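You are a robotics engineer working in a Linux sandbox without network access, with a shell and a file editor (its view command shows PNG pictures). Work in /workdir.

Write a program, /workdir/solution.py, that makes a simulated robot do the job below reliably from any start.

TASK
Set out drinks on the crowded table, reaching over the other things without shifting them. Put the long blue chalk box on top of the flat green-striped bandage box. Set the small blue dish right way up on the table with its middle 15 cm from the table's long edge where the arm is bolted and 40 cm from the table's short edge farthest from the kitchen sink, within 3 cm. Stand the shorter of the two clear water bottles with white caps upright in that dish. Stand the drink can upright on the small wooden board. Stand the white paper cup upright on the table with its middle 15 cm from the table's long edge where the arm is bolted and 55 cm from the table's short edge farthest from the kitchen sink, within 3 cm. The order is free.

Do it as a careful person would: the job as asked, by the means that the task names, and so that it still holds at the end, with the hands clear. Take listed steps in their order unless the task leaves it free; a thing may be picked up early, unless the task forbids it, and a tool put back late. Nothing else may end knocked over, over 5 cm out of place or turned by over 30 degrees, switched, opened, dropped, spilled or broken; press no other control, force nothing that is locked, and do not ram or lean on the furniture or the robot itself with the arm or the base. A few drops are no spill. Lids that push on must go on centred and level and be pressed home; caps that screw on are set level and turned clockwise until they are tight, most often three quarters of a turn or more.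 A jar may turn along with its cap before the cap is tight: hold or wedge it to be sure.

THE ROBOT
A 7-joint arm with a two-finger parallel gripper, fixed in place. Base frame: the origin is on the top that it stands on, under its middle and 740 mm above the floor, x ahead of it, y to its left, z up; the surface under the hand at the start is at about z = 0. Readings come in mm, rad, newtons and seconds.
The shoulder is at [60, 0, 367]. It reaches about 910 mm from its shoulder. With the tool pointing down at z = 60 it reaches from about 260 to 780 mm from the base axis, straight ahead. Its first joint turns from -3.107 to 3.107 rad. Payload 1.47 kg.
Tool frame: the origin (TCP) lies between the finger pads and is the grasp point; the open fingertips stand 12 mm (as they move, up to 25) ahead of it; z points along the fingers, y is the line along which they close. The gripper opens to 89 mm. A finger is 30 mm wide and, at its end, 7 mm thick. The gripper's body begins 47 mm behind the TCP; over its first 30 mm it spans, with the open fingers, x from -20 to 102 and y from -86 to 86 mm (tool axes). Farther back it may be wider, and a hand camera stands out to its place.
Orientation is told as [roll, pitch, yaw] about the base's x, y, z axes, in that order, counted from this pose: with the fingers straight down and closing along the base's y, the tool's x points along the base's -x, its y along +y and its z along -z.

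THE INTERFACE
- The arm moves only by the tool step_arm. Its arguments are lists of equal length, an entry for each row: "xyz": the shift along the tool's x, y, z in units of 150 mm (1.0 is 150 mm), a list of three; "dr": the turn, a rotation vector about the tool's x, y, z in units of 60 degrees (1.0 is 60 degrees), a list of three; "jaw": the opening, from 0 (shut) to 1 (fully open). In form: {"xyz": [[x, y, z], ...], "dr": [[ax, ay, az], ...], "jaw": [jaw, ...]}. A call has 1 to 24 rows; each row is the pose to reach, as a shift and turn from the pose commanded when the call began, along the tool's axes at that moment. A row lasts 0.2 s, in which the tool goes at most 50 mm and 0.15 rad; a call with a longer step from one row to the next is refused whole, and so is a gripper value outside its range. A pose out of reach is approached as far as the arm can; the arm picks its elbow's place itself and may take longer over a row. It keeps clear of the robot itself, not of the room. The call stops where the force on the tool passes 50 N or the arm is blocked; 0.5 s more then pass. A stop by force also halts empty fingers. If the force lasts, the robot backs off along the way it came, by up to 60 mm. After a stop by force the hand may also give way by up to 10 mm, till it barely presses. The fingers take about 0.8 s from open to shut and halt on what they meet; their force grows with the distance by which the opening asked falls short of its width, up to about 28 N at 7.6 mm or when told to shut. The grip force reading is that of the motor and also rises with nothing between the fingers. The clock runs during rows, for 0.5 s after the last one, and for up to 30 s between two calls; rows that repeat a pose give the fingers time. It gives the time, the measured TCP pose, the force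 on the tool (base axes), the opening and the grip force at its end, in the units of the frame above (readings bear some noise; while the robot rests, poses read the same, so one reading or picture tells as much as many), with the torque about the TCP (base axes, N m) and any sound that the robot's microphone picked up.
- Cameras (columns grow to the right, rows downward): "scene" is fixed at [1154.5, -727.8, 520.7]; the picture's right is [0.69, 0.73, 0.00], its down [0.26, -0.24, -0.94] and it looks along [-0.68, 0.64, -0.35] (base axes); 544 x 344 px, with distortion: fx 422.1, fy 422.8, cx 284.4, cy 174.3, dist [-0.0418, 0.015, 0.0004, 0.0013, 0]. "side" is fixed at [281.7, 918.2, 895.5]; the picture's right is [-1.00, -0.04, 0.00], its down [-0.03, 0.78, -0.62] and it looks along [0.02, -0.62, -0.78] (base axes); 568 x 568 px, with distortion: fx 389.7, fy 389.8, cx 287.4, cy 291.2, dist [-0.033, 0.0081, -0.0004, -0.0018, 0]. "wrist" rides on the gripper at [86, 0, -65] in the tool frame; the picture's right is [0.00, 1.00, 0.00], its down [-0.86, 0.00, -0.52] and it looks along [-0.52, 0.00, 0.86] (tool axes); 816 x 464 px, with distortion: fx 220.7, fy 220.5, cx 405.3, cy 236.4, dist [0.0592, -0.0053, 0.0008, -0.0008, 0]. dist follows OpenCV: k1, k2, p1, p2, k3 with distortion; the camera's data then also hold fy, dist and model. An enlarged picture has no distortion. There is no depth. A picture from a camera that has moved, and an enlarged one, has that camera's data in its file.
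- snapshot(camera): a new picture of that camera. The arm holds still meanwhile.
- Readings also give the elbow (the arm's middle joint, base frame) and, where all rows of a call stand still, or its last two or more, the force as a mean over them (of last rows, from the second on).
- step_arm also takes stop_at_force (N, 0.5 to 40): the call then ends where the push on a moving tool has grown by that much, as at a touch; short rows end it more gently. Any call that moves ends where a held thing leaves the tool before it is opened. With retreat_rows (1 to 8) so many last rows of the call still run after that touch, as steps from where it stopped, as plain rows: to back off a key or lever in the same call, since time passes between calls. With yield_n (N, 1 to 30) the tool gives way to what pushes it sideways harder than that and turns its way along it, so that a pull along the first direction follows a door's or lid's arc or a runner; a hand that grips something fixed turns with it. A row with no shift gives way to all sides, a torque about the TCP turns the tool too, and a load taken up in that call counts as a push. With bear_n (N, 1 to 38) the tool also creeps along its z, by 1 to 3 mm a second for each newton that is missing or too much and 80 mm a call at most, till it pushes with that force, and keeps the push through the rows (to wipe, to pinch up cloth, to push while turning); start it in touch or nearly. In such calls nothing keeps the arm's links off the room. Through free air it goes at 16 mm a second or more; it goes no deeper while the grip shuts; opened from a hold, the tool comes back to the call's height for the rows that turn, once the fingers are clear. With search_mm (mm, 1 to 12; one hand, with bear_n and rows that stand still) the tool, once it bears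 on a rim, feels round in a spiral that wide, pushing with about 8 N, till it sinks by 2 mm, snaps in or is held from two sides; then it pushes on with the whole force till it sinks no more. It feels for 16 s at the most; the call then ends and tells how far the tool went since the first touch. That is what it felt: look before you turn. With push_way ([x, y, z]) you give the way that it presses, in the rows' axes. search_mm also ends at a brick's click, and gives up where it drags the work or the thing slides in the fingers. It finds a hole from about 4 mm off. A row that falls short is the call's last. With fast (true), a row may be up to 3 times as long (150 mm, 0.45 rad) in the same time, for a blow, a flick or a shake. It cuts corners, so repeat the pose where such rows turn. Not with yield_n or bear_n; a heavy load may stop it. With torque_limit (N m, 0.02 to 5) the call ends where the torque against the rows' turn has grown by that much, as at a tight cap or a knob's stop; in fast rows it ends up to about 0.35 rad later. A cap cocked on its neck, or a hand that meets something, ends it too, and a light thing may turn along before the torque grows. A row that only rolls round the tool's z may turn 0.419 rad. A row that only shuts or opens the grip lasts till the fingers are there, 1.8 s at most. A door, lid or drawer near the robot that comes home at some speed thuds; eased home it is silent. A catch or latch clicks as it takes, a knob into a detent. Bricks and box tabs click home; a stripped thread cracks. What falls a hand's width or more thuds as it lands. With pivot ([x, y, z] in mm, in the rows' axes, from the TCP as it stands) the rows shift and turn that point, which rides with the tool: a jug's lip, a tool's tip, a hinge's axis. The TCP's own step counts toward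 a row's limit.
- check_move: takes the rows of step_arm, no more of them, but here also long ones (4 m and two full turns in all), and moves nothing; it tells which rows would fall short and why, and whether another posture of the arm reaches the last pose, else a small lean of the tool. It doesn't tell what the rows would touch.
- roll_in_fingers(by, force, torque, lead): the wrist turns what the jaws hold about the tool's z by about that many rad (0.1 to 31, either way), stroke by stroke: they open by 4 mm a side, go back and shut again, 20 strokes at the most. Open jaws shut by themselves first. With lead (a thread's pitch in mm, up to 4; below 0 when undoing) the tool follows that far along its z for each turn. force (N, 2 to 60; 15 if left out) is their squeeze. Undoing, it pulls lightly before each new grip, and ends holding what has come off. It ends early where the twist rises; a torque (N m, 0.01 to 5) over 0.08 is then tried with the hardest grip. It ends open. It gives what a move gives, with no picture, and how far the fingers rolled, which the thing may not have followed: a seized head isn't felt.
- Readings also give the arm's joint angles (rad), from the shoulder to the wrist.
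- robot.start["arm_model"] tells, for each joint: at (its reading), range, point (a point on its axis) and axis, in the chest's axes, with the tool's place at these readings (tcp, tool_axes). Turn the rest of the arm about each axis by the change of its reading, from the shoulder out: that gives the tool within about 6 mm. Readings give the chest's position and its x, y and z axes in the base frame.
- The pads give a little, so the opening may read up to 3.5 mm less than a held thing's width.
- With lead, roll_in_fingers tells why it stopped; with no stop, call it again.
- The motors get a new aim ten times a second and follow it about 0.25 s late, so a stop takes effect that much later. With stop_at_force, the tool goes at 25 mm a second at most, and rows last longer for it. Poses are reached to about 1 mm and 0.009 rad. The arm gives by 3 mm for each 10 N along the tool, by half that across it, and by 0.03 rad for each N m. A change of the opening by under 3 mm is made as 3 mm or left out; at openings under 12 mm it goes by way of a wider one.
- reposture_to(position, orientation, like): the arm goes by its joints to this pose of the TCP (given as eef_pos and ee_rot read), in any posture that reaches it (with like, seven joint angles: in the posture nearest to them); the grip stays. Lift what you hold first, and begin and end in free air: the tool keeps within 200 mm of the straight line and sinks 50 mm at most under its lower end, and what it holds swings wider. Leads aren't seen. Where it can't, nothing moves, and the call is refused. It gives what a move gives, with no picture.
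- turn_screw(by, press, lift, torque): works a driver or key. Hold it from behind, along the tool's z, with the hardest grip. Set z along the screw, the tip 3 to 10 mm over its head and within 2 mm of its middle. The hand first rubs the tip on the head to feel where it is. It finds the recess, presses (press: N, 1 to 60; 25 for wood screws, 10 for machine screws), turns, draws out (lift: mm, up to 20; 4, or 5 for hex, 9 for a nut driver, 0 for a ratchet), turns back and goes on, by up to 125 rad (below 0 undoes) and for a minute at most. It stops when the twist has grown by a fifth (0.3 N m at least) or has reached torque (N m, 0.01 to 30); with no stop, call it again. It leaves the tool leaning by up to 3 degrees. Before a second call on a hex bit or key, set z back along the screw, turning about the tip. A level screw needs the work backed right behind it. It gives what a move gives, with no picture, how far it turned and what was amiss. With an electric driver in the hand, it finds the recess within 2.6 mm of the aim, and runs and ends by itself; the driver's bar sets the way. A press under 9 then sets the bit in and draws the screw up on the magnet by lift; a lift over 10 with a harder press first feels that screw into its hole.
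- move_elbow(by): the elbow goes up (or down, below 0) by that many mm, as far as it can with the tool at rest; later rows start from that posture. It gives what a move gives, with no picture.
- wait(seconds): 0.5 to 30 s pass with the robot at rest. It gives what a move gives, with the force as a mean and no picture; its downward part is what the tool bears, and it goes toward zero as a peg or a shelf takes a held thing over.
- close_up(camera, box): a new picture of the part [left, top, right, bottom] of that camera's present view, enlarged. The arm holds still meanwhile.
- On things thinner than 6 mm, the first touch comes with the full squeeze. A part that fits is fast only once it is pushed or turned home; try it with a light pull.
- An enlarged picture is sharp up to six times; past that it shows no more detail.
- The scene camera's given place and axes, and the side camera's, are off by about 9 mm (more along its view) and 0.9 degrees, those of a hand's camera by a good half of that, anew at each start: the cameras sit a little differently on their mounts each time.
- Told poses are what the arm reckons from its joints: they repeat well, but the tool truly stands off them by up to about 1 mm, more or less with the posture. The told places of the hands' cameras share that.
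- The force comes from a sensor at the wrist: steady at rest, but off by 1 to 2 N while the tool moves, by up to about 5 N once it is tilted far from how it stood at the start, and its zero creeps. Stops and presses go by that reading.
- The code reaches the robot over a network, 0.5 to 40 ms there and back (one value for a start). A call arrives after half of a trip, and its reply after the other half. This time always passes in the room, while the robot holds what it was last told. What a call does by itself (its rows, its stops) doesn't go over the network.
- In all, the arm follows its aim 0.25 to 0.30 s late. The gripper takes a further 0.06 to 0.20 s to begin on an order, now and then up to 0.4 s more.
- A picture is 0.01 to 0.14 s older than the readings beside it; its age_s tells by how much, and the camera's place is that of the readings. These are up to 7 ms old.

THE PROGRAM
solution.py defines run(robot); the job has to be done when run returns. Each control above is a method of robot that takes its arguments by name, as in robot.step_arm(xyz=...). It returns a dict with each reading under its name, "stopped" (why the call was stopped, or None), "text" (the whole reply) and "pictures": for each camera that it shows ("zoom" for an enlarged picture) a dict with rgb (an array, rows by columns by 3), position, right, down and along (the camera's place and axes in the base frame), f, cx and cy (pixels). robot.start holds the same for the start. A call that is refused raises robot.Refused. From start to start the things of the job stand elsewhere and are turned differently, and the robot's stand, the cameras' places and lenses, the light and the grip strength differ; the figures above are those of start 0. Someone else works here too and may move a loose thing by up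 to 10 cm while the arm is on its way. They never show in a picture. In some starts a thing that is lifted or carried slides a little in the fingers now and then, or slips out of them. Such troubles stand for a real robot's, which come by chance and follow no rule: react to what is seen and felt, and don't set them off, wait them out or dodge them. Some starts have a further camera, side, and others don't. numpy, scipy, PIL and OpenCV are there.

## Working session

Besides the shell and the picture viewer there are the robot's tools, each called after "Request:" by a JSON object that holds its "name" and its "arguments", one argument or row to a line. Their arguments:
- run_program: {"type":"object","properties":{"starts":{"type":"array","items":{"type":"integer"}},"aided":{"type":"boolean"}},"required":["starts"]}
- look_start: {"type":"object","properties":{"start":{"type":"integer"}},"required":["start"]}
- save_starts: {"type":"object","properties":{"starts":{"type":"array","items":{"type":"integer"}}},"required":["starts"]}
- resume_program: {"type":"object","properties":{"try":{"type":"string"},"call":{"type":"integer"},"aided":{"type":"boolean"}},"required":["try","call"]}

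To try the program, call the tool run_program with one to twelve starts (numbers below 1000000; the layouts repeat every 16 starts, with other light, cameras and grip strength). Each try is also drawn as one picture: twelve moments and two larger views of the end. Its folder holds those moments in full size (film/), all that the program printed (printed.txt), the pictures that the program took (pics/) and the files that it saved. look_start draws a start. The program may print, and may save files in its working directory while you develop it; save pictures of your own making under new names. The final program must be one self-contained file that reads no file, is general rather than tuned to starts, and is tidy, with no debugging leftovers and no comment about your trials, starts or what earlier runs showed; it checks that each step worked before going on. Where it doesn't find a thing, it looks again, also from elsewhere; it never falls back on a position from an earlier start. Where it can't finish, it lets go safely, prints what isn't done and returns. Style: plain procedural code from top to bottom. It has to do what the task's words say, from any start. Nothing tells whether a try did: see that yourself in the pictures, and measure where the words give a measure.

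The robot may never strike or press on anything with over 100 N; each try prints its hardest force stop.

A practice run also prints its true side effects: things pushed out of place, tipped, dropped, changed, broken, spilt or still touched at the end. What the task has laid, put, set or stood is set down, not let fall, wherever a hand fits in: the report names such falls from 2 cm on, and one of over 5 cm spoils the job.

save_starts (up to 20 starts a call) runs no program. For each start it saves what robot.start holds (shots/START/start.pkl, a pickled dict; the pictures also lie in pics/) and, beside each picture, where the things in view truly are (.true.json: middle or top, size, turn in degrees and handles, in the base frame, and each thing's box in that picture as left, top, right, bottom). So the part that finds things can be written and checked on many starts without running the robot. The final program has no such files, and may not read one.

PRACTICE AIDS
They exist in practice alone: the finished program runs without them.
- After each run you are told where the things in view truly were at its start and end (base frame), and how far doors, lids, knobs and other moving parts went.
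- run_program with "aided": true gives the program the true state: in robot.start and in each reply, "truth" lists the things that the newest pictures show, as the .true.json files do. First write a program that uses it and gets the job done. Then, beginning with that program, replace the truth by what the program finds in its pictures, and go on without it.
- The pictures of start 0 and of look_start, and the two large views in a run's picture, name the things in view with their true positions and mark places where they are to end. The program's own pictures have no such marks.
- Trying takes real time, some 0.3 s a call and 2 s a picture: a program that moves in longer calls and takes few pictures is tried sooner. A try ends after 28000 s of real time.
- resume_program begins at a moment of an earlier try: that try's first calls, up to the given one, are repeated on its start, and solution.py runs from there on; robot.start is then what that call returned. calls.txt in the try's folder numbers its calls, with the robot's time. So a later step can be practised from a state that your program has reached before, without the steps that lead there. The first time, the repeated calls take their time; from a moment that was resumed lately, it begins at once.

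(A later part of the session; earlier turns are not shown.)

```bash
cd /workdir; sed -n 1,430p solution.py
```

```text
"""Set out drinks on a crowded table.

The hand camera surveys the table, painted shapes are fitted to its pictures to find the things,
and they are moved one by one until each is seen in its place.
Lengths are in mm and angles in degrees; a pose is a 4 x 4 matrix in the base frame.
"""
from functools import cache
from itertools import combinations, product
from types import SimpleNamespace

import cv2
import numpy as np
from numpy.linalg import inv, norm
from scipy import ndimage
from scipy.optimize import least_squares
from scipy.spatial.transform import Rotation

# ---------------------------------------------------------------- geometry

UP = np.array([0.0, 0.0, 1.0])
DOWN = np.diag([-1.0, 1.0, -1.0])           # the tool's axes at zero roll, pitch and yaw
SHOULDER = np.array([60.0, 0.0, 367.0])


def turn(axes, *angles):
    return Rotation.from_euler(axes, np.squeeze(angles), degrees=True).as_matrix()


def pose(place, axes=np.eye(3)):
    result = np.eye(4)
    result[:3, :3], result[:3, 3] = axes, place
    return result


def shifted(at, by):
    return pose(at[:3, 3] + by, at[:3, :3])


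def to_base(at, points):
    """Points given in the frame of a pose, in the base frame."""
    return np.asarray(points) @ at[:3, :3].T + at[:3, 3]


def to_frame(at, points):
    return (np.asarray(points) - at[:3, 3]) @ at[:3, :3]


def between(a, b, part):
    twist = Rotation.from_matrix(b[:3, :3] @ a[:3, :3].T).as_rotvec()
    return pose(a[:3, 3] + part * (b[:3, 3] - a[:3, 3]),
                Rotation.from_rotvec(part * twist).as_matrix() @ a[:3, :3])


def distance(a, b):
    return norm(a[:3, 3] - b[:3, 3])


def angle(a, b):
    return np.degrees(Rotation.from_matrix(a[:3, :3].T @ b[:3, :3]).magnitude())


def heading(yaw):
    return np.array([np.cos(np.radians(yaw)), np.sin(np.radians(yaw)), 0.0])


def yaw_of(vector):
    return np.degrees(np.arctan2(vector[..., 1], vector[..., 0]))


def tilt_of(at):
    return np.degrees(np.arccos(np.clip(at[2, 2], -1, 1)))


def polar(place):
    """Distance and bearing of a place from the arm's first axis."""
    out = place[..., :2] - SHOULDER[:2]
    return norm(out, axis=-1), yaw_of(out)


def lattice(*ticks):
    return np.stack(np.meshgrid(*map(np.float32, ticks), indexing="ij", copy=False), axis=-1)


def reach_of_tips(opening):
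    """How far the fingertips stand ahead of the TCP; they swing forward as they shut."""
    return np.sqrt(55 ** 2 - (opening / 2 - 9.5) ** 2) - 30.4


def finger_boxes(opening):
    """The fingers with their knuckles and links, as boxes (x, y and z ranges) in the tool frame."""
    half, tip = opening / 2, reach_of_tips(opening)
    parts = [(15, half, half + 7, tip, tip - 16), (15, half, half + 11, tip - 16, tip - 38),
             (17, half, half + 19, tip - 38, tip - 58), (19, max(half - 25, 0), half + 42, tip - 58, -100)]
    return [((-x, x), (side * y0, side * y1), (z0, z1)) for x, y0, y1, z0, z1 in parts for side in (-1, 1)]


@cache
def hand_points(opening):
    """Points that fill the fingers, the camera, the gripper's body and the wrist, in the tool frame."""
    boxes = finger_boxes(opening) + [((20, 104), (-26, 26), (-47, -90)), ((-46, 46), (-50, 50), (-100, -290))]
    return np.vstack([lattice(*(np.linspace(a, b, int(abs(b - a) / 22) + 2) for a, b in box)).reshape(-1, 3)
                      for box in boxes])


# ---------------------------------------------------------------- the things and their looks

# The shades of each paint, as middle and spread of (log red/green, log blue/green, log green).
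# They count from the colour of the table top, which takes out the light and the camera's cast.
PAINTS = {
    "table": [((0.0, 0.0, 0.0), (0.06, 0.1, 1.6))],
    "floor": [((0.16, 0.16, -1.5), (0.07, 0.1, 1.0))],
    "wood": [((0.22, -0.38, -0.3), (0.11, 0.28, 1.4))],
    "blue": [((-0.6, 0.95, -0.9), (0.45, 0.4, 1.4))],
    "navy": [((-0.25, 0.9, -1.6), (0.28, 0.4, 1.2)), ((-0.4, 1.3, -1.4), (0.35, 0.45, 1.2))],
    "teal": [((-0.6, 0.02, -0.6), (0.33, 0.24, 1.4))],
    "white": [((-0.09, 0.31, -0.2), (0.09, 0.14, 1.0))],
    "paper": [((-0.02, 0.23, -0.2), (0.07, 0.11, 1.1))],
    "steel": [((0.0, 0.3, -1.0), (0.09, 0.15, 2.2))],
    "green": [((-0.1, -0.15, -1.3), (0.25, 0.4, 1.2)), ((-0.7, -0.6, -1.2), (0.55, 0.7, 1.4))],
}


def sample(place, normal, paint, area=0.0, edge=(0, 0, 0), beyond=None):
    """A patch of surface, or a piece of its border that runs anticlockwise round it.

    With the normal of the surface beyond it, the border shows only where it is the outline.
    """
    beyond = -normal if beyond is None else beyond
    return np.r_[place, normal, beyond, edge, area, list(PAINTS).index(paint)]


def shape(size, samples, hull, least_score, is_round):
    rows = np.array(samples, np.float32)
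    return SimpleNamespace(size=np.array(size, float), hull=np.reshape(hull, (-1, 3)), least_score=least_score,
                           is_round=is_round, place=rows[:, :3], normal=rows[:, 3:6], beyond=rows[:, 6:9],
                           edge=rows[:, 9:12], area=rows[:, 12], paint=rows[:, 13].astype(int))


def box_shape(size, panels, least_score):
    """A box with painted panels (corner, along, across, paint) that face the way of along x across."""
    samples = []
    for *sides, paint in panels:
        corner, along, across = np.array(sides, float)
        area = norm(along) * norm(across)
        normal = np.cross(along, across) / area
        samples += [sample(corner + a * along + b * across, normal, paint, area / 15)
                    for a, b in product((0.1, 0.3, 0.5, 0.7, 0.9), (0.2, 0.5, 0.8))]
        for side in (along, across, -along, -across):
            count = int(norm(side) / 14) + 2
            samples += [sample(corner + side * (k + 0.5) / count, normal, paint, edge=side / count)
                        for k in range(count)]
            corner = corner + side
    hull = lattice(*(np.linspace(-side / 2, side / 2, side // 16 + 2) for side in size))
    return shape(size, samples, hull, least_score, False)


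def round_shape(size, profile, least_score):
    """A round thing; its profile lists (radius, height, paint up to the next point), from the bottom."""
    rows, step = [], 2 * np.pi / 24
    points = np.array([(radius, 0, height) for radius, height, _ in profile], float)
    sides = np.diff(points, axis=0)
    normals = np.cross([0, 1, 0], sides) / norm(sides, axis=1)[:, None]
    for k, (side, normal) in enumerate(zip(sides, normals)):
        paint, count = profile[k][2], int(norm(side) / 14) + 1
        if paint is None:
            continue
        left, right = turn("z", -7.5) @ normal, turn("z", 7.5) @ normal
        for place in points[k] + np.outer(np.arange(count) + 0.5, side / count):
            rows += [sample(place, normal, paint, place[0] * step * norm(side) / count),
                     sample(place, left, paint, edge=side / count, beyond=right),
                     sample(place, right, paint, edge=-side / count, beyond=left)]
        for place, other, way in ((points[k], k - 1, 1), (points[k + 1], k + 1, -1)):
            if place[0] > 0:
                beyond = normals[other] if profile[other][2] == paint else None
                rows.append(sample(place, normal, paint, edge=(0, way * place[0] * step, 0), beyond=beyond))
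    turns = [turn("z", 15 * k).T for k in range(24)]
    samples = [np.r_[(row[:12].reshape(4, 3) @ spin).ravel(), row[12:]] for spin in turns for row in rows]
    return shape(size, samples, np.vstack([points, points[:-1] + sides / 2]) @ turns[::2], least_score, True)


CHALK, DISH, CAN, CUP, BOTTLE = ORDER = "chalk box", "blue dish", "drink can", "paper cup", "short water bottle"
BANDAGES, BOARD, TALL_BOTTLE = "bandage box", "wooden board", "tall water bottle"
STANDS_ON = {CHALK: BANDAGES, CAN: BOARD, BOTTLE: DISH}
FROM_EDGES = {DISH: (400, 150), CUP: (550, 150)}    # from the far short edge and the arm's long edge

SHAPES = {
    CHALK: box_shape((112, 26, 36), [((-56, -1, 18), (112, 0, 0), (0, 14, 0), "blue"),
                                     ((-56, -13, 18), (112, 0, 0), (0, 12, 0), "white"),
                                     ((-56, 1, -18), (112, 0, 0), (0, -14, 0), "blue"),
                                     ((-56, 13, -18), (112, 0, 0), (0, -12, 0), "white"),
                                     ((-56, -13, -18), (112, 0, 0), (0, 0, 36), "blue"),
                                     ((56, 13, -18), (-112, 0, 0), (0, 0, 36), "blue"),
                                     ((56, -13, -18), (0, 26, 0), (0, 0, 36), "white"),
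                                     ((-56, 13, -18), (0, -26, 0), (0, 0, 36), "white")], 0.38),
    CAN: round_shape((53, 53, 106), [(0, -53, "steel"), (20, -53, "steel"), (25.5, -43, "steel"),
                                     (25.5, -39, "green"), (25.5, 36, "green"), (21.3, 48, "steel"),
                                     (21, 53, "steel"), (0, 53, None)], 0.3),
    CUP: round_shape((81, 81, 70), [(0, -35, "paper"), (27.5, -35, "paper"), (40, 31, "paper"),
                                    (42.5, 35, "paper"), (41, 37, "paper"), (0, 37, None)], 0.3),
    BOTTLE: round_shape((50, 50, 126), [(0, -63, None), (24, -63, None), (24, -19, "navy"), (24, 24, None),
                                        (15, 56, "white"), (15, 68, "white"), (0, 68, None)], 0.38),
    TALL_BOTTLE: round_shape((60, 60, 188), [(0, -94, None), (30, -94, None), (30, -9, "navy"), (30, 29, None),
                                             (15, 86, "white"), (15, 98, "white"), (0, 98, None)], 0.38),
    DISH: round_shape((98, 98, 26), [(0, -13, "blue"), (34, -13, "blue"), (45, 2, "blue"), (48.7, 12, "blue"),
                                     (0, 12, None)], 0.48),
    BANDAGES: box_shape((108, 66, 21), [((-43, -33, 10.5), (51, 0, 0), (0, 66, 0), "teal"),
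                                        ((8, -33, 10.5), (46, 0, 0), (0, 66, 0), "blue")], 0.42),
    BOARD: box_shape((205, 122, 11), [((-102.5, -61, 0), (205, 0, 0), (0, 122, 0), "wood")], 0.3),
}


# ---------------------------------------------------------------- finding things in pictures

def log_colours(rgb):
    red, green, blue = cv2.split(np.log(cv2.GaussianBlur(rgb.astype(np.float32), (0, 0), 1.0) + 4))
    return cv2.merge([red - green, blue - green, green])


def likeness(colours, paint):
    off = np.min([np.square(colours - middle) @ spread ** -2 for middle, spread in np.float32(PAINTS[paint])], axis=0)
    return 1 / (1 + off * off)


def project(view, points):
    local = to_frame(view.eye.astype(np.float32), points)
    return (local[..., :2] * (view.focal / np.maximum(local[..., 2:], 1)) + view.middle).astype(np.float32)


def onto_level(view, pixels, height):
    """The points at a given height that these pixels show."""
    rays = np.c_[(pixels - view.middle) / view.focal, np.ones(len(pixels))] @ view.eye[:3, :3].T
    return view.eye[:3, 3] + rays * (height - view.eye[2, 3]) / np.minimum(rays[:, 2:], -0.01)


def pick(image, pixels):
    return cv2.remap(image, pixels, None, cv2.INTER_LINEAR)


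def hiding(view, bodies):
    """The view with the parts marked as not clear that these bodies (sets of points) cover."""
    clear = view.clear.copy()
    for points in bodies:
        ahead = points[to_frame(view.eye, points)[:, 2] > 5]
        if len(ahead):
            outline = cv2.convexHull(project(view, ahead).astype(np.int32))
            cv2.polylines(cv2.fillConvexPoly(clear, outline, 0), [outline], True, 0, 7)
    return SimpleNamespace(**{**vars(view), "clear": clear})


def developed(view, mount, table_colour):
    """The view with the camera's mount put right, its colours, a map of each paint, and the fingers left out."""
    view = SimpleNamespace(**vars(view))
    view.eye = view.told_eye @ mount
    view.colours = log_colours(view.rgb) - np.float32(table_colour)
    view.paints = np.array([255 * likeness(view.colours, paint) for paint in PAINTS], np.uint8)
    return hiding(view, [to_base(view.tool, lattice(*box).reshape(-1, 3)) for box in finger_boxes(view.opening)])


def match(name, poses, views, blur):
    """How well the thing fits the views (0 to 1) at each of several poses near the first one."""
    thing = SHAPES[name]
    poses = np.asarray(poses, np.float32)
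    doubt = np.array([[300.0], [30.0]])     # surface and outline that count as not matched
    sums, weights = np.zeros((2, len(poses))), doubt.copy()
    for view in views:
        sight = np.float32(to_frame(poses[0], view.eye[:3, 3])) - thing.place
        facing = np.einsum("ij,ij->i", sight, thing.normal)
        seen = np.flatnonzero((facing > 0) & (np.einsum("ij,ij->i", sight, thing.beyond) < 0))
        if len(seen):
            seen = seen[pick(view.clear, project(view, to_base(poses[0], thing.place[None, seen])))[0] > 0]
        skin, rim = seen[thing.area[seen] > 0], seen[thing.area[seen] == 0]
        if not len(skin) or not len(rim):
            weights += 3 * doubt
            continue
        far = norm(sight, axis=1)
        inward = np.cross(sight[rim] / far[rim, None], thing.edge[rim])
        area, length = thing.area[skin] * facing[skin] / far[skin], norm(inward, axis=1) + 1e-6
        inward *= (np.maximum(blur, 1.5 * far[rim] / view.focal) / length)[:, None]
        points = np.vstack([thing.place[skin], thing.place[rim] + inward, thing.place[rim] - inward])
        pixels = project(view, points @ poses[:, :3, :3].transpose(0, 2, 1) + poses[:, None, :3, 3])
        inner, outer = np.split(pick(view.colours, pixels[:, len(skin):]), 2, axis=1)
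        change = np.square(inner - outer) @ np.float32([12, 8, 5])
        height, width = view.clear.shape
        pixels[..., 1] = np.clip(pixels[..., 1], 0, height - 1) + height * thing.paint[np.r_[skin, rim, rim]]
        painted = pick(view.paints.reshape(-1, width), pixels) / np.float32(255)
        on_skin, inside, outside = np.split(painted, [len(skin), len(skin) + len(rim)], axis=1)
        sums += [on_skin @ area, (change / (1 + change) * (1 + inside * (2 - outside)) / 3) @ length]
        weights += [[area.sum()], [length.sum()]]
    colour, outline = sums / weights
    return colour ** 0.35 * outline ** 0.65


def fit(name, start, views, freedom, blurs, count=80):
    """Improve a pose by a narrowing random search; the rows of freedom are the shifts and turns to try."""
    random = np.random.default_rng(0)
    spread, at = np.eye(len(freedom)), start
    for blur in blurs:
        tries = random.standard_normal((count // 2, len(freedom))) @ np.linalg.cholesky(spread).T
        tries = np.vstack([np.zeros(len(freedom)), tries, -tries])
        best = tries[np.argsort(-match(name, nudged(at, tries @ freedom), views, blur))[:10]]
        share = np.log(11 / np.arange(1, 11))
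        share /= share.sum()
        at = nudged(at, [share @ best @ freedom])[0]
        spread = 0.25 * spread + 0.7 * best.T @ (share[:, None] * best)
    return match(name, [at], views, blurs[-1])[0], at


def nudged(at, steps):
    steps = np.asarray(steps)
    poses = np.tile(at, (len(steps), 1, 1))
    poses[:, :3, 3] += steps[:, :3]
    poses[:, :3, :3] = Rotation.from_rotvec(steps[:, 3:], degrees=True).as_matrix() @ at[:3, :3]
    return poses


SLIDE = np.eye(6)[:3]                       # freedoms of a fit: shifts alone,
SLIDE_AND_SPIN = np.eye(6)[[0, 1, 2, 5]]    # with a turn about the upright,
ANY_WAY = np.eye(6)                         # or with tilts too


def best_views(views, place, count):
    """The views that show a place largest."""
    def scale(view):
        depth = (place - view.eye[:3, 3]) @ view.eye[:3, 2]
        clear = pick(view.clear, project(view, place + 25 * np.vstack([np.eye(3), -np.eye(3)])[None])).mean()
        return clear * view.focal / norm(place - view.eye[:3, 3]) if depth > 20 else 0
    return sorted(views, key=scale, reverse=True)[:count]


def refine(name, start, views, reach=4.0):
    """Fit closely; a tilt is taken only where it fits clearly better."""
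    level = SLIDE if SHAPES[name].is_round and tilt_of(start) < 1 else SLIDE_AND_SPIN
    score, at = fit(name, start, views, reach * level, [reach, reach, 3, 2, 2, 1.5, 1, 1, 1, 1])
    tilted_score, tilted = fit(name, at, views, ANY_WAY * [2, 2, 3, 7, 7, 2], [3, 3, 2, 2, 2, 1.5, 1.5] + [1] * 7)
    return (tilted_score, tilted) if tilted_score > 1.12 * score else (score, at)


def attitudes(name):
    """The ways in which a thing may rest, in groups: first those of its standing, then those after a fall."""
    yaws = range(0, 360, 15)
    if name == CHALK:
        return [[turn("ZYX", yaw, slope, roll) for yaw, slope in product(yaws, slopes)]
                for slopes, roll in (((-15, 0, 15), 0), ((-15, 0, 15), 90), ((-35, 35), 0), ((-35, 35), 90))]
    if not SHAPES[name].is_round:
        return [[turn("z", yaw) for yaw in yaws]]
    return [[np.eye(3)], [turn("ZY", yaw, {CUP: 79, DISH: 25}.get(name, 90)) for yaw in yaws], [turn("x", 180)]]


def paint_volume(views, grid, paints):
    """How much each point of a grid looks like each paint, as a mean over the views."""
    slabs = []
    for slab in np.array_split(grid, 16):
        total, count = 0.0, 0.5
        for view in views:
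            pixels = project(view, slab.reshape(len(slab), -1, 3))
            clear = pick(view.clear, pixels).astype(np.float32)
            total = total + np.array([pick(view.paints[paint], pixels) for paint in paints]) * clear
            count = count + clear
        slabs.append((total / (255 * count)).reshape(len(paints), -1))
    return np.hstack(slabs)


def varied_best(found, turns):
    """Poses for the best rows (merit, place, number of the turn), spread over different places and turns."""
    poses = []
    while len(found) and len(poses) < 32:
        best = found[found[:, 0].argmax()]
        poses.append(pose(best[1:4], turns[int(best[4])]))
        gaps, unlike = norm(found[:, 1:4] - best[1:4], axis=1), norm(turns - turns[int(best[4])], axis=(1, 2)) > 0.9
        found[:, 0] -= 0.06 * (gaps < 45)
        found = found[(gaps > 22) | unlike[found[:, 4].astype(int)]]
    return poses


def candidates(name, views, middle, reach, groups, allowed):
    """Poses at which the thing's surface shows its paints in all views, and the space round it does not."""
    thing, cell = SHAPES[name], 6.0
    ticks = np.arange(-reach - 160, reach + 160, cell)
    grid = lattice(middle[0] + ticks, middle[1] + ticks, np.arange(-24, 90 + min(norm(thing.size), 200), cell))
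    strides = np.array([grid.shape[1] * grid.shape[2], grid.shape[2], 1])
    paints, which = np.unique(thing.paint, return_inverse=True)
    volume, grid = paint_volume(views, grid, paints), grid.reshape(-1, 3)
    cells = np.flatnonzero(volume[np.bincount(which, thing.area).argmax()] > 0.15)
    cells = cells[(norm(grid[cells, :2] - middle[:2], axis=1) < reach) & allowed(grid[cells])]
    random = np.random.default_rng(0)
    for turns in groups:
        found = []
        for number, axes in enumerate(turns):
            bottom = grid[cells, 2] - np.abs(axes[2]) @ thing.size / 2
            spots = cells[(bottom > -14) & (bottom < (20 if name == BOARD else 70))]
            chance = thing.area * np.maximum(thing.normal @ axes[2] + 0.25, 0)
            some = random.choice(len(chance), 60, p=chance / chance.sum())
            offsets = thing.place[some] @ axes.T
            outward = offsets * [1, 1, 0] + [0.1, 0, 0]
            ring = outward / np.abs(outward @ axes / (thing.size / 2 + 12)).max(axis=1)[:, None] + offsets * UP
            inside, outside = (volume[which[some], spots[:, None] + np.rint(points / cell).astype(int) @ strides]
                               for points in (0.92 * offsets, ring))
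            shown = [(inside - 0.6 * outside)[:, which[some] == k].mean(axis=1) for k in set(which[some])]
            merit = np.mean(shown, axis=0) + 0.5 * np.min(shown, axis=0)
            found.append(np.c_[merit, grid[spots], np.full(len(spots), number)][np.argsort(-merit)[:3000]])
        yield from varied_best(np.vstack(found), np.array(turns))


def search(name, views, middle, reach, fallen, allowed):
    """Scores and poses of the best fits within reach of a place: the best first and, of like ones, the lowest."""
    rough = [fit(name, at, best_views(views, at[:3, 3], 5), 6 * SLIDE_AND_SPIN, [7, 5, 4, 3, 2.5], 50)
             for at in candidates(name, views, middle, reach, attitudes(name)[:None if fallen else 1], allowed)]
    distinct = []
    for _, at in sorted(rough, key=lambda entry: -entry[0]):
        if all(distance(at, other) > 8 or at[:3, 2] @ other[:3, 2] < 0.98 for other in distinct):
            distinct.append(at)
    fine = [refine(name, at, best_views(views, at[:3, 3], 6), 3) for at in distinct[:5]]
    fine = [(score, at) for score, at in fine if foot(name, at) > -15]
    return sorted(fine, key=lambda entry: abs(foot(name, entry[1])) / 700 - entry[0])


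# ---------------------------------------------------------------- the camera's mount, the table and its clutter

def landmarks(view):
    """Rays (in the camera's axes) and descriptors of marks, found in the view as it would look from above."""
    ticks = np.arange(-450, 450, 1.3)
    middle = onto_level(view, view.middle[None], 40)[0]
    pixels = project(view, middle + lattice(ticks, ticks, [0])[:, :, 0])
    grey = np.uint8(16 * np.sqrt(pick(cv2.cvtColor(view.rgb, cv2.COLOR_RGB2GRAY), pixels).astype(float)))
    clear = pick(cv2.erode(view.clear, np.ones((21, 21))), pixels)
    finder = cv2.SIFT_create(1500, contrastThreshold=0.02, enable_precise_upscale=True)
    marks, descriptors = finder.detectAndCompute(grey, clear)
    places = np.reshape([(1.3 * mark.pt[1] - 450, 1.3 * mark.pt[0] - 450, 0) for mark in marks], (-1, 3))
    return to_frame(view.eye, middle + places), descriptors
```

```bash
cd /workdir; sed -n 431,850p solution.py
```

```text
def find_mount(views):
    """The error of the hand camera's told pose, from making the rays to common marks meet."""
    marks, pairs = [landmarks(view) for view in views], []
    for a, b in combinations(range(len(views)), 2):
        if min(len(marks[a][0]), len(marks[b][0])) > 4:
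            pairs += [(a, b, *marks[a][0][best.queryIdx], *marks[b][0][best.trainIdx])
                      for best, second in cv2.BFMatcher().knnMatch(marks[a][1], marks[b][1], k=2)
                      if best.distance < 0.7 * second.distance]
    pairs, told = np.reshape(pairs, (-1, 8)), np.array([view.told_eye for view in views])

    def mount(error):
        return nudged(np.eye(4), [error * [1, 1, 1, 0.2, 0.2, 0.2]])[0]

    def gaps(error, rows):
        first, second = (told @ mount(error))[rows[:, :2].astype(int).T]
        across = np.cross(np.einsum("nij,nj->ni", first[:, :3, :3], rows[:, 2:5]),
                          np.einsum("nij,nj->ni", second[:, :3, :3], rows[:, 5:]))
        return np.einsum("ni,ni->n", (first - second)[:, :3, 3], across) / norm(across, axis=1)

    error = np.zeros(6)
    for limit, scale in ((25, 3), (4, 1), (2, 0.5)):
        rows = pairs[np.abs(gaps(error, pairs)) < limit]
        error = least_squares(lambda x: np.r_[gaps(x, rows), x / 10], error, loss="cauchy", f_scale=scale).x
    return mount(error)


def common_colours(views):
    """The commonest colours in turn, where bright parts count most."""
    colours = np.vstack([log_colours(view.rgb)[::3, ::3].reshape(-1, 3) for view in views])
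    colours = colours[colours[:, 2] < np.log(235)]
    colours = colours[colours[:, 2] > np.percentile(colours[:, 2], 90) - 0.7]
    for _ in range(4):
        counts, reds, blues = np.histogram2d(colours[:, 0], colours[:, 1], 120, [(-0.6, 0.6), (-0.9, 0.3)],
                                             weights=np.exp(2 * colours[:, 2]))
        red, blue = np.unravel_index(ndimage.gaussian_filter(counts, 2).argmax(), counts.shape)
        off = norm(colours[:, :2] - [reds[red], blues[blue]], axis=1)
        yield np.median(colours[off < 0.06], axis=0)
        colours = colours[off > 0.1]


def find_table(views):
    """The table's frame, or None. Its origin is the corner of the arm's long edge and the far short edge.

    Seen from the arm's edge, the sink is beyond the table's right end, so the far end is the left one.
    The x axis points out over that end, and the y axis out over the arm's edge.
    """
    points = []
    for view in views:
        bare, floor = (cv2.morphologyEx(np.uint8(paint > 110) * view.clear, cv2.MORPH_OPEN, np.ones((5, 5)))
                       for paint in view.paints[:2])
        steps = cv2.Canny(cv2.GaussianBlur(view.rgb[..., 1], (0, 0), 1.0), 20, 30, L2gradient=True)
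        border = steps & cv2.dilate(bare, np.ones((7, 7))) & cv2.dilate(floor, np.ones((15, 15)))
        points.append(onto_level(view, np.argwhere(border)[:, ::-1], 0))
    points = np.vstack(points)

    def edge(yaw, nearest, farthest):
        offsets = points @ heading(yaw)
        counts = ndimage.gaussian_filter1d(1.0 * np.histogram(offsets, np.arange(nearest, farthest))[0], 3)
        offset = nearest + counts.argmax() + 0.5
        return counts.max(), offset, points[np.abs(offsets - offset) < 6]

    def strength(yaw):
        return edge(yaw, 300, 1200)[0] * edge(yaw + 90, 20, 280)[0]

    yaw = max(range(360), key=strength)
    yaw = max(yaw + np.arange(-1, 1, 0.1), key=strength)
    (_, end, on_end), (_, side, on_side) = edge(yaw, 300, 1200), edge(yaw + 90, 20, 280)
    table = pose(end * heading(yaw) + side * heading(yaw + 90), turn("z", yaw))
    seen = [np.histogram(to_frame(table, on)[:, axis], 20, (-200, 0))[0] for on, axis in ((on_side, 0), (on_end, 1))]
    return table if np.count_nonzero(seen, axis=1).min() > 12 else None


def smoothed(cost):
    """Semi-global matching: each cell's cost of each height, with that of steps from its neighbours."""
    total = np.zeros_like(cost)
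    for quarter in range(4):
        rows, out = np.rot90(cost, quarter), np.rot90(total, quarter)
        path = np.zeros_like(rows[0])
        for k, row in enumerate(rows):
            path = row + np.minimum(np.minimum(path, ndimage.minimum_filter1d(path, 3) + 0.06), 0.5)
            path -= path.min(axis=1, keepdims=True)
            out[k] += path
    return total


CELL = 4.0
MAP = lattice(np.arange(-1100, 200, CELL), np.arange(-920, 160, CELL), [0])[:, :, 0]    # in the table's frame


def find_heights(views, table):
    """For each cell of the map, the height at which the views agree and show no table or floor behind it."""
    levels, images, cost = np.arange(0, 160, 5), [], []
    backdrops = [view.paints[:2].max(axis=0) for view in views]
    for view in views:
        image = cv2.GaussianBlur(view.colours, (0, 0), 1.0)
        detail = image[..., 2] - cv2.GaussianBlur(image[..., 2], (0, 0), 5)
        images.append(np.dstack([image, detail]) * np.float32([14, 10, 2, 9]))
    for level in levels:
        points = np.float32(to_base(table, MAP + level * UP))
        looks, weights, empty = [], [], 0
        for view, image, backdrop in zip(views, images, backdrops):
            pixels, sight = project(view, points), np.float32(view.eye[:3, 3]) - points
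            looks.append(pick(image, pixels))
            weights.append(pick(view.clear, pixels) * (sight[..., 2] / norm(sight, axis=2)) ** 3)
            empty = empty + weights[-1] * pick(backdrop, pixels) / 255
        total, count = 0.006, 0.01
        for a, b in combinations(range(len(views)), 2):
            gap, weight = np.square(looks[a] - looks[b]) @ np.ones(4, np.float32), weights[a] * weights[b]
            total, count = total + weight * gap / (1 + gap), count + weight
        empty, raised = empty / (sum(weights) + 0.01), min(level / 15, 1)
        if level == 0:
            covered = np.clip(1 - 3 * empty, 0, 1) * (sum(weights) > 0.3)
        cost.append(total / count + raised * (0.5 + level / 150) * empty + 0.15 * (1 - raised) * covered
                    + 0.0012 * np.abs(level - 55 * covered))
    return ndimage.median_filter(levels[smoothed(np.dstack(cost)).argmin(axis=2)], 5).astype(np.float32)


def map_cells(table, points):
    cells = np.rint((to_frame(table, points) - MAP[0, 0])[..., :2] / CELL).astype(np.int32)
    return np.clip(cells, 0, np.int32(MAP.shape[:2]) - 1)


def widened(heights, by):
    return cv2.dilate(heights, cv2.getStructuringElement(cv2.MORPH_ELLIPSE, (2 * round(by / CELL) + 1,) * 2))


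def footprint(table, points, margin=0):
    """The cells of the map under a body."""
    outline = cv2.convexHull(map_cells(table, points)[:, ::-1].copy())
    return widened(cv2.fillConvexPoly(np.zeros(MAP.shape[:2], np.uint8), outline, 1), margin) > 0


def body(name, at):
    return to_base(at, SHAPES[name].hull)


def foot(name, at):
    return body(name, at)[:, 2].min()


def top(name, at):
    return body(name, at)[:, 2].max()


def clutter_heights(job, views):
    """The heights of all but the known things, which are drawn in where they are at the time."""
    heights = find_heights(views, job.table)
    for name, at in job.things.items():
        under = footprint(job.table, body(name, at), 12)
        heights[under] = np.minimum(heights[under], max(foot(name, at), 0))
    base_plate = lattice((-138, 138), (-123, 215), [0]).reshape(-1, 3)
    heights[footprint(job.table, base_plate, 40)] = 0
    heights[footprint(job.table, base_plate)] = 100
    return heights


def skyline(job, without):
    """The heights of all that is on the table, except for the named things."""
    heights = job.clutter.copy()
    for name, at in job.things.items():
        if name not in without:
            under = footprint(job.table, body(name, at))
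            heights[under] = np.maximum(heights[under], top(name, at))
    return heights


def depth_in(job, heights, poses, points):
    """How deep a body's points reach into the heights, at each of its poses; below 0 it is clear."""
    placed = points @ poses[:, :3, :3].transpose(0, 2, 1) + poses[:, None, :3, 3]
    cells = map_cells(job.table, placed)
    return (heights[..., cells[..., 0], cells[..., 1]] - placed[..., 2]).max(axis=-1)


# ---------------------------------------------------------------- choosing grips and places

def arm_pose(radius, bearing, height, pitch, roll):
    """A tool pose in the arm's plane: the fingers lean outward by pitch; at no roll the camera is outermost."""
    return pose(SHOULDER * [1, 1, 0] + radius * heading(bearing) + height * UP,
                turn("ZYZ", bearing, -pitch, roll + 180) @ DOWN)


def arm_terms(tools):
    """Radius, bearing, height, pitch and roll of tool poses, and their lean out of the arm's plane."""
    radius, bearing = polar(tools[..., :3, 3])
    axes = Rotation.from_rotvec(np.multiply.outer(-bearing, UP), True).as_matrix() @ tools[..., :3, :3] * [1, -1, -1]
    pitch, roll = -yaw_of(axes[..., ::-2, 2]), yaw_of(axes[..., 1, 1::-1])
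    side = np.degrees(np.arcsin(np.clip(-axes[..., 1, 2], -1, 1)))
    return np.array([radius, bearing, tools[..., 2, 3], pitch, roll]), side


def wrist_place(radius, height, pitch):
    """Where the wrist joint is from the shoulder: outward and upward."""
    sin, cos = np.sin(np.radians(pitch)), np.cos(np.radians(pitch))
    return radius - 246.8 * sin - 76 * cos, height + 246.8 * cos - 76 * sin - SHOULDER[2]


def posture(radius, bearing, height, pitch, roll):
    """Joint angles with the elbow up and the whole arm in one upright plane."""
    upper, fore = 297.7, 351.2
    out, up = wrist_place(radius, height, pitch)
    bend = np.arccos(np.clip((out ** 2 + up ** 2 - upper ** 2 - fore ** 2) / (2 * upper * fore), -1, 1))
    shoulder = np.arctan2(out, up) - np.arctan2(fore * np.sin(bend), upper + fore * np.cos(bend)) - 0.177
    elbow = bend + 0.4
    return [np.radians(bearing), shoulder, 0, elbow, 0, np.radians(180 - pitch) - shoulder - elbow, np.radians(-roll)]


TRAVEL_HEIGHT = 255                 # of the TCP, for an empty hand to pass over everything
MARGINS = {0: 20, 8: 4, 16: 1.5, 28: 0.7}     # cost of coming within so many mm of something


def strain(tools):
    """A cost of the arm's posture for each tool pose; infinite where it can't go down to it from above."""
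    (radius, _, height, pitch, roll), side = arm_terms(tools)
    out, up = wrist_place(radius, height, pitch)
    far = np.hypot(out, np.maximum(np.abs(up), np.abs(up + TRAVEL_HEIGHT - height))) + side ** 2 / 40
    cost = ((pitch - 12) / 40) ** 2 + (side / 14) ** 2 + (roll / 190) ** 2 + np.maximum(far - 615, 0) / 15
    cost += np.maximum(200 - out, 0) / 30
    low_over_base = (out < 220) & (up < -170)
    return np.where((far > 643) | (out < 172) | low_over_base | (np.abs(side) > 21) | (np.abs(roll) > 160)
                    | (np.abs(pitch) > 62), np.inf, cost)


def hazards(job, without):
    heights = skyline(job, without)
    return np.array([widened(heights + np.minimum(heights / 3, margin), margin) for margin in MARGINS])


def crowding(job, layers, poses, points):
    """A cost, for each pose, of a body's coming near other things."""
    return list(MARGINS.values()) @ np.clip(depth_in(job, layers, poses, points) / 15, 0, 1)


def grip(point, axes, back, width, opening, shut=0, cost=0.0):
    """A way to hold a thing: the tool's pose in the thing's frame, the width held and the openings to ask for."""
    return SimpleNamespace(tool=pose(point - back * (axes @ DOWN)[:, 2], axes @ DOWN), width=width,
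                           opening=opening, shut=shut, cost=cost)


def grips(name, fallen):
    """The ways to hold a thing. The dish is pinched by its wall, and so is the soft cup unless it has fallen."""
    found = []
    if name == CHALK:
        for face, lean, flip, along in product(range(4), range(-42, 43, 6), (0, 180), (0, -20, 20)):
            width, half_height = (36, 13) if face % 2 else (26, 18)
            depth = (half_height - 4 - 15 * abs(np.sin(np.radians(lean)))) / np.cos(np.radians(lean))
            found += [grip(np.array([along, 0, 0]), turn("XYZ", 90 * face, lean, flip), 24.5 - depth, width,
                           width + spare, cost=abs(along) / 20 + (lean / 50) ** 2 + 12 / spare) for spare in (14, 28)]
    for spin, flip in product(range(0, 360, 15), (0, 180)):
        if name == DISH:
            found.append(grip(13 * UP - 46 * heading(spin), turn("ZYZ", spin, -17, flip + 90), 7, 7, 30))
        if name == CUP and not fallen:
            found += [grip(20 * UP - 35 * heading(spin), turn("ZYZ", spin, -11, flip + 90) @ turn("y", lean), 0, 7, 32,
                           cost=abs(lean) / 30) for lean in range(-30, 31, 10)]
        for lean in range(0, 181, 6):
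            axes = turn("ZYZ", spin, -lean, flip)
            if name == CAN:
                found.append(grip(np.interp(lean, (60, 120), (24, -24)) * UP, axes, 0, 53, 80))
            if name == CUP and fallen and lean >= 30:
                found.append(grip(0 * UP, axes, 11, 66, 89, shut=60))
            if name == BOTTLE and lean <= 48:
                found.append(grip(56 * UP, axes, 6, 30, 58))
            if name == BOTTLE and lean >= 42:
                found.append(grip(np.interp(lean, (50, 130), (20, -26)) * UP, axes, 0, 49, 72, cost=1.0))
    return found


def facing_arm(name, at):
    """The same pose; a round thing is spun so that its x axis points outward, or upward if it lies."""
    if not SHAPES[name].is_round:
        return at
    way = heading(polar(at[:3, 3])[1]) if abs(at[2, 2]) > 0.7 else UP
    return at @ pose(0, turn("z", yaw_of(way @ at[:3, :3])))


def spins(name, at):
    """The poses that look the same as this one."""
    if SHAPES[name].is_round:
        return [facing_arm(name, at) @ pose(0, turn("z", spin)) for spin in range(0, 360, 15)]
    return [at @ pose(0, turn("ZX", flip, roll)) for flip, roll in product((0, 180), repeat=2)]


def resting(name, place, axes=np.eye(3)):
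    """The pose of a thing that rests on a place."""
    return pose(place - foot(name, pose(0, axes)) * UP, axes)


def goal_place(job, name):
    """The middle of the spot that a thing is to stand on."""
    if name in FROM_EDGES:
        return to_base(job.table, -np.r_[FROM_EDGES[name], 0])
    base = STANDS_ON[name]
    return to_base(job.things[base], (-9 if base == DISH else SHAPES[base].size[2] / 2) * UP)


def goals(job, name):
    """Poses that do the job for a thing, each with a cost for being off the ideal."""
    place = goal_place(job, name)
    if name == CHALK:
        return [(abs(yaw) / 15, resting(name, place, job.things[BANDAGES][:3, :3] @ turn("ZX", yaw, roll)))
                for yaw, roll in product((0, -8, 8, -20, 20), (0, 90))]
    if name == CAN:
        return [(abs(along) / 40, resting(name, place + along * job.things[BOARD][:3, 0])) for along in (0, -40, 40)]
    offsets = product((7, 14), range(0, 360, 45)) if name in FROM_EDGES else []
    return [(off / 16, resting(name, place + off * heading(way))) for off, way in [(0, 0), *offsets]]


def parking(job, name, lying):
    """Poses on the bare table, out of the way, from which a thing can be taken anew."""
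    poses = []
    for x, y in product(range(-620, -100, 70), (-110, -180, -300)):
        place = to_base(job.table, (x, y, 0))
        if all(norm(place - goal_place(job, other)) > 115 for other in FROM_EDGES if other != name):
            radius, bearing = polar(place)
            axes = turn("ZY", bearing, (-79 if name == CUP else -90) if lying else 0)
            poses += [(abs(radius - 510) / 50, resting(name, place, axes @ turn("x", roll)))
                      for roll in ((0, 90) if name == CHALK else [0])]
    return poses


def with_spins(job, name, layers, targets):
    """Costs and poses of all spins of the targets, with the cost of the thing's being crowded there."""
    costs, poses = [], []
    for cost, at in targets:
        cost += crowding(job, layers, shifted(at, 16 * UP)[None], SHAPES[name].hull)[0]
        poses += spins(name, at)
        costs += [cost] * (len(poses) - len(costs))
    return np.array(costs), np.array(poses)


def best_target(job, layers, hold, costs, poses):
    """The least cost, and its pose, for setting down a thing that is held in this grip."""
    costs = costs + strain(poses @ hold.tool)
    near = np.argsort(costs)[:min(60, np.isfinite(costs).sum() + 1)]
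    costs = costs[near] + crowding(job, layers, poses[near] @ hold.tool, hand_points(hold.opening))
    return costs.min(), poses[near[costs.argmin()]]


def plan(job, name, targets):
    """The cheapest way to take a thing to one of the targets: its cost, the grip and the tool's pose to take it."""
    at, layers = facing_arm(name, job.things[name]), hazards(job, [name])
    costs, poses = with_spins(job, name, hazards(job, [name, STANDS_ON.get(name)]), targets)
    holds = [hold for hold in grips(name, tilt_of(at) > 45) if (at @ hold.tool)[2, 2] < -0.45]
    for hold in holds:
        tips = to_base(at @ hold.tool, hand_points(hold.width))[:, 2].min()
        hold.tool = shifted(hold.tool, max(foot(name, at) + 3 - tips, 0) * at[2, :3])
    tools = np.reshape([at @ hold.tool for hold in holds], (-1, 4, 4))
    if not holds:
        return np.inf, None, None
    taking = strain(tools) + [hold.cost for hold in holds]
    for k in np.flatnonzero(np.isfinite(taking)):
        taking[k] += crowding(job, layers, tools[k:k + 1], hand_points(holds[k].opening))[0]
        taking[k] += sum(4 * max(1 - angle(tools[k], tried) / 40, 0) for tried in job.failed_grips
                         if distance(tools[k], tried) < 25)
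    best = np.inf, None, None
    for k in np.argsort(taking):
        if taking[k] >= best[0]:
            break
        cost = taking[k] + best_target(job, layers, holds[k], costs, poses)[0]
        if cost < best[0]:
            best = cost, holds[k], tools[k]
    return best


# ---------------------------------------------------------------- moving the arm

def measured_pose(reading):
    return pose(reading["eef_pos"], Rotation.from_euler("xyz", reading["ee_rot"]).as_matrix() @ DOWN)


def arrived(job, reading, target):
    """Note the outcome of a move, and tell whether it went all the way."""
    job.reading = reading
    job.gripping &= "left the tool" not in str(reading["stopped"])
    there = not reading["stopped"] and distance(measured_pose(reading), target) < 5
    job.tool = target if there else measured_pose(reading)
    return there


def follow(job, poses, **options):
    for first in range(0, len(poses), 24):
        part = poses[first:first + 24]
        rows = inv(job.tool) @ part
        reading = job.robot.step_arm(xyz=(rows[:, :3, 3] / 150).tolist(),
                                     dr=(Rotation.from_matrix(rows[:, :3, :3]).as_rotvec(degrees=True) / 60).tolist(),
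                                     jaw=[job.opening / 89] * len(part), **options)
        if not arrived(job, reading, part[-1]):
            return False
    return True


def straight(start, end, step):
    count = int(max(distance(start, end) / step, angle(start, end) / 4)) + 1
    return [between(start, end, k / count) for k in range(1, count + 1)]


def go_straight(job, target, step=20.0, **options):
    return follow(job, straight(job.tool, target, step), **options)


def set_jaws(job, opening):
    job.opening = opening
    follow(job, [job.tool] * 2)


def go_by_joints(job, terms):
    """Go to a pose in the arm's plane, elbow up; tell whether the hand got there, or None if there is no way."""
    target = arm_pose(*terms)
    orientation = Rotation.from_matrix(target[:3, :3] @ DOWN).as_euler("xyz")
    try:
        reading = job.robot.reposture_to(position=target[:3, 3].tolist(), orientation=orientation.tolist(),
                                         like=np.array(posture(*terms)).tolist())
    except job.robot.Refused:
        return None
    return arrived(job, reading, target)


def swing(job, terms):
    """Go to a pose in the arm's plane, in legs short enough not to sag; a twisted arm rises to unwind."""
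    start, terms = arm_terms(job.tool)[0], np.array(terms, float)
```

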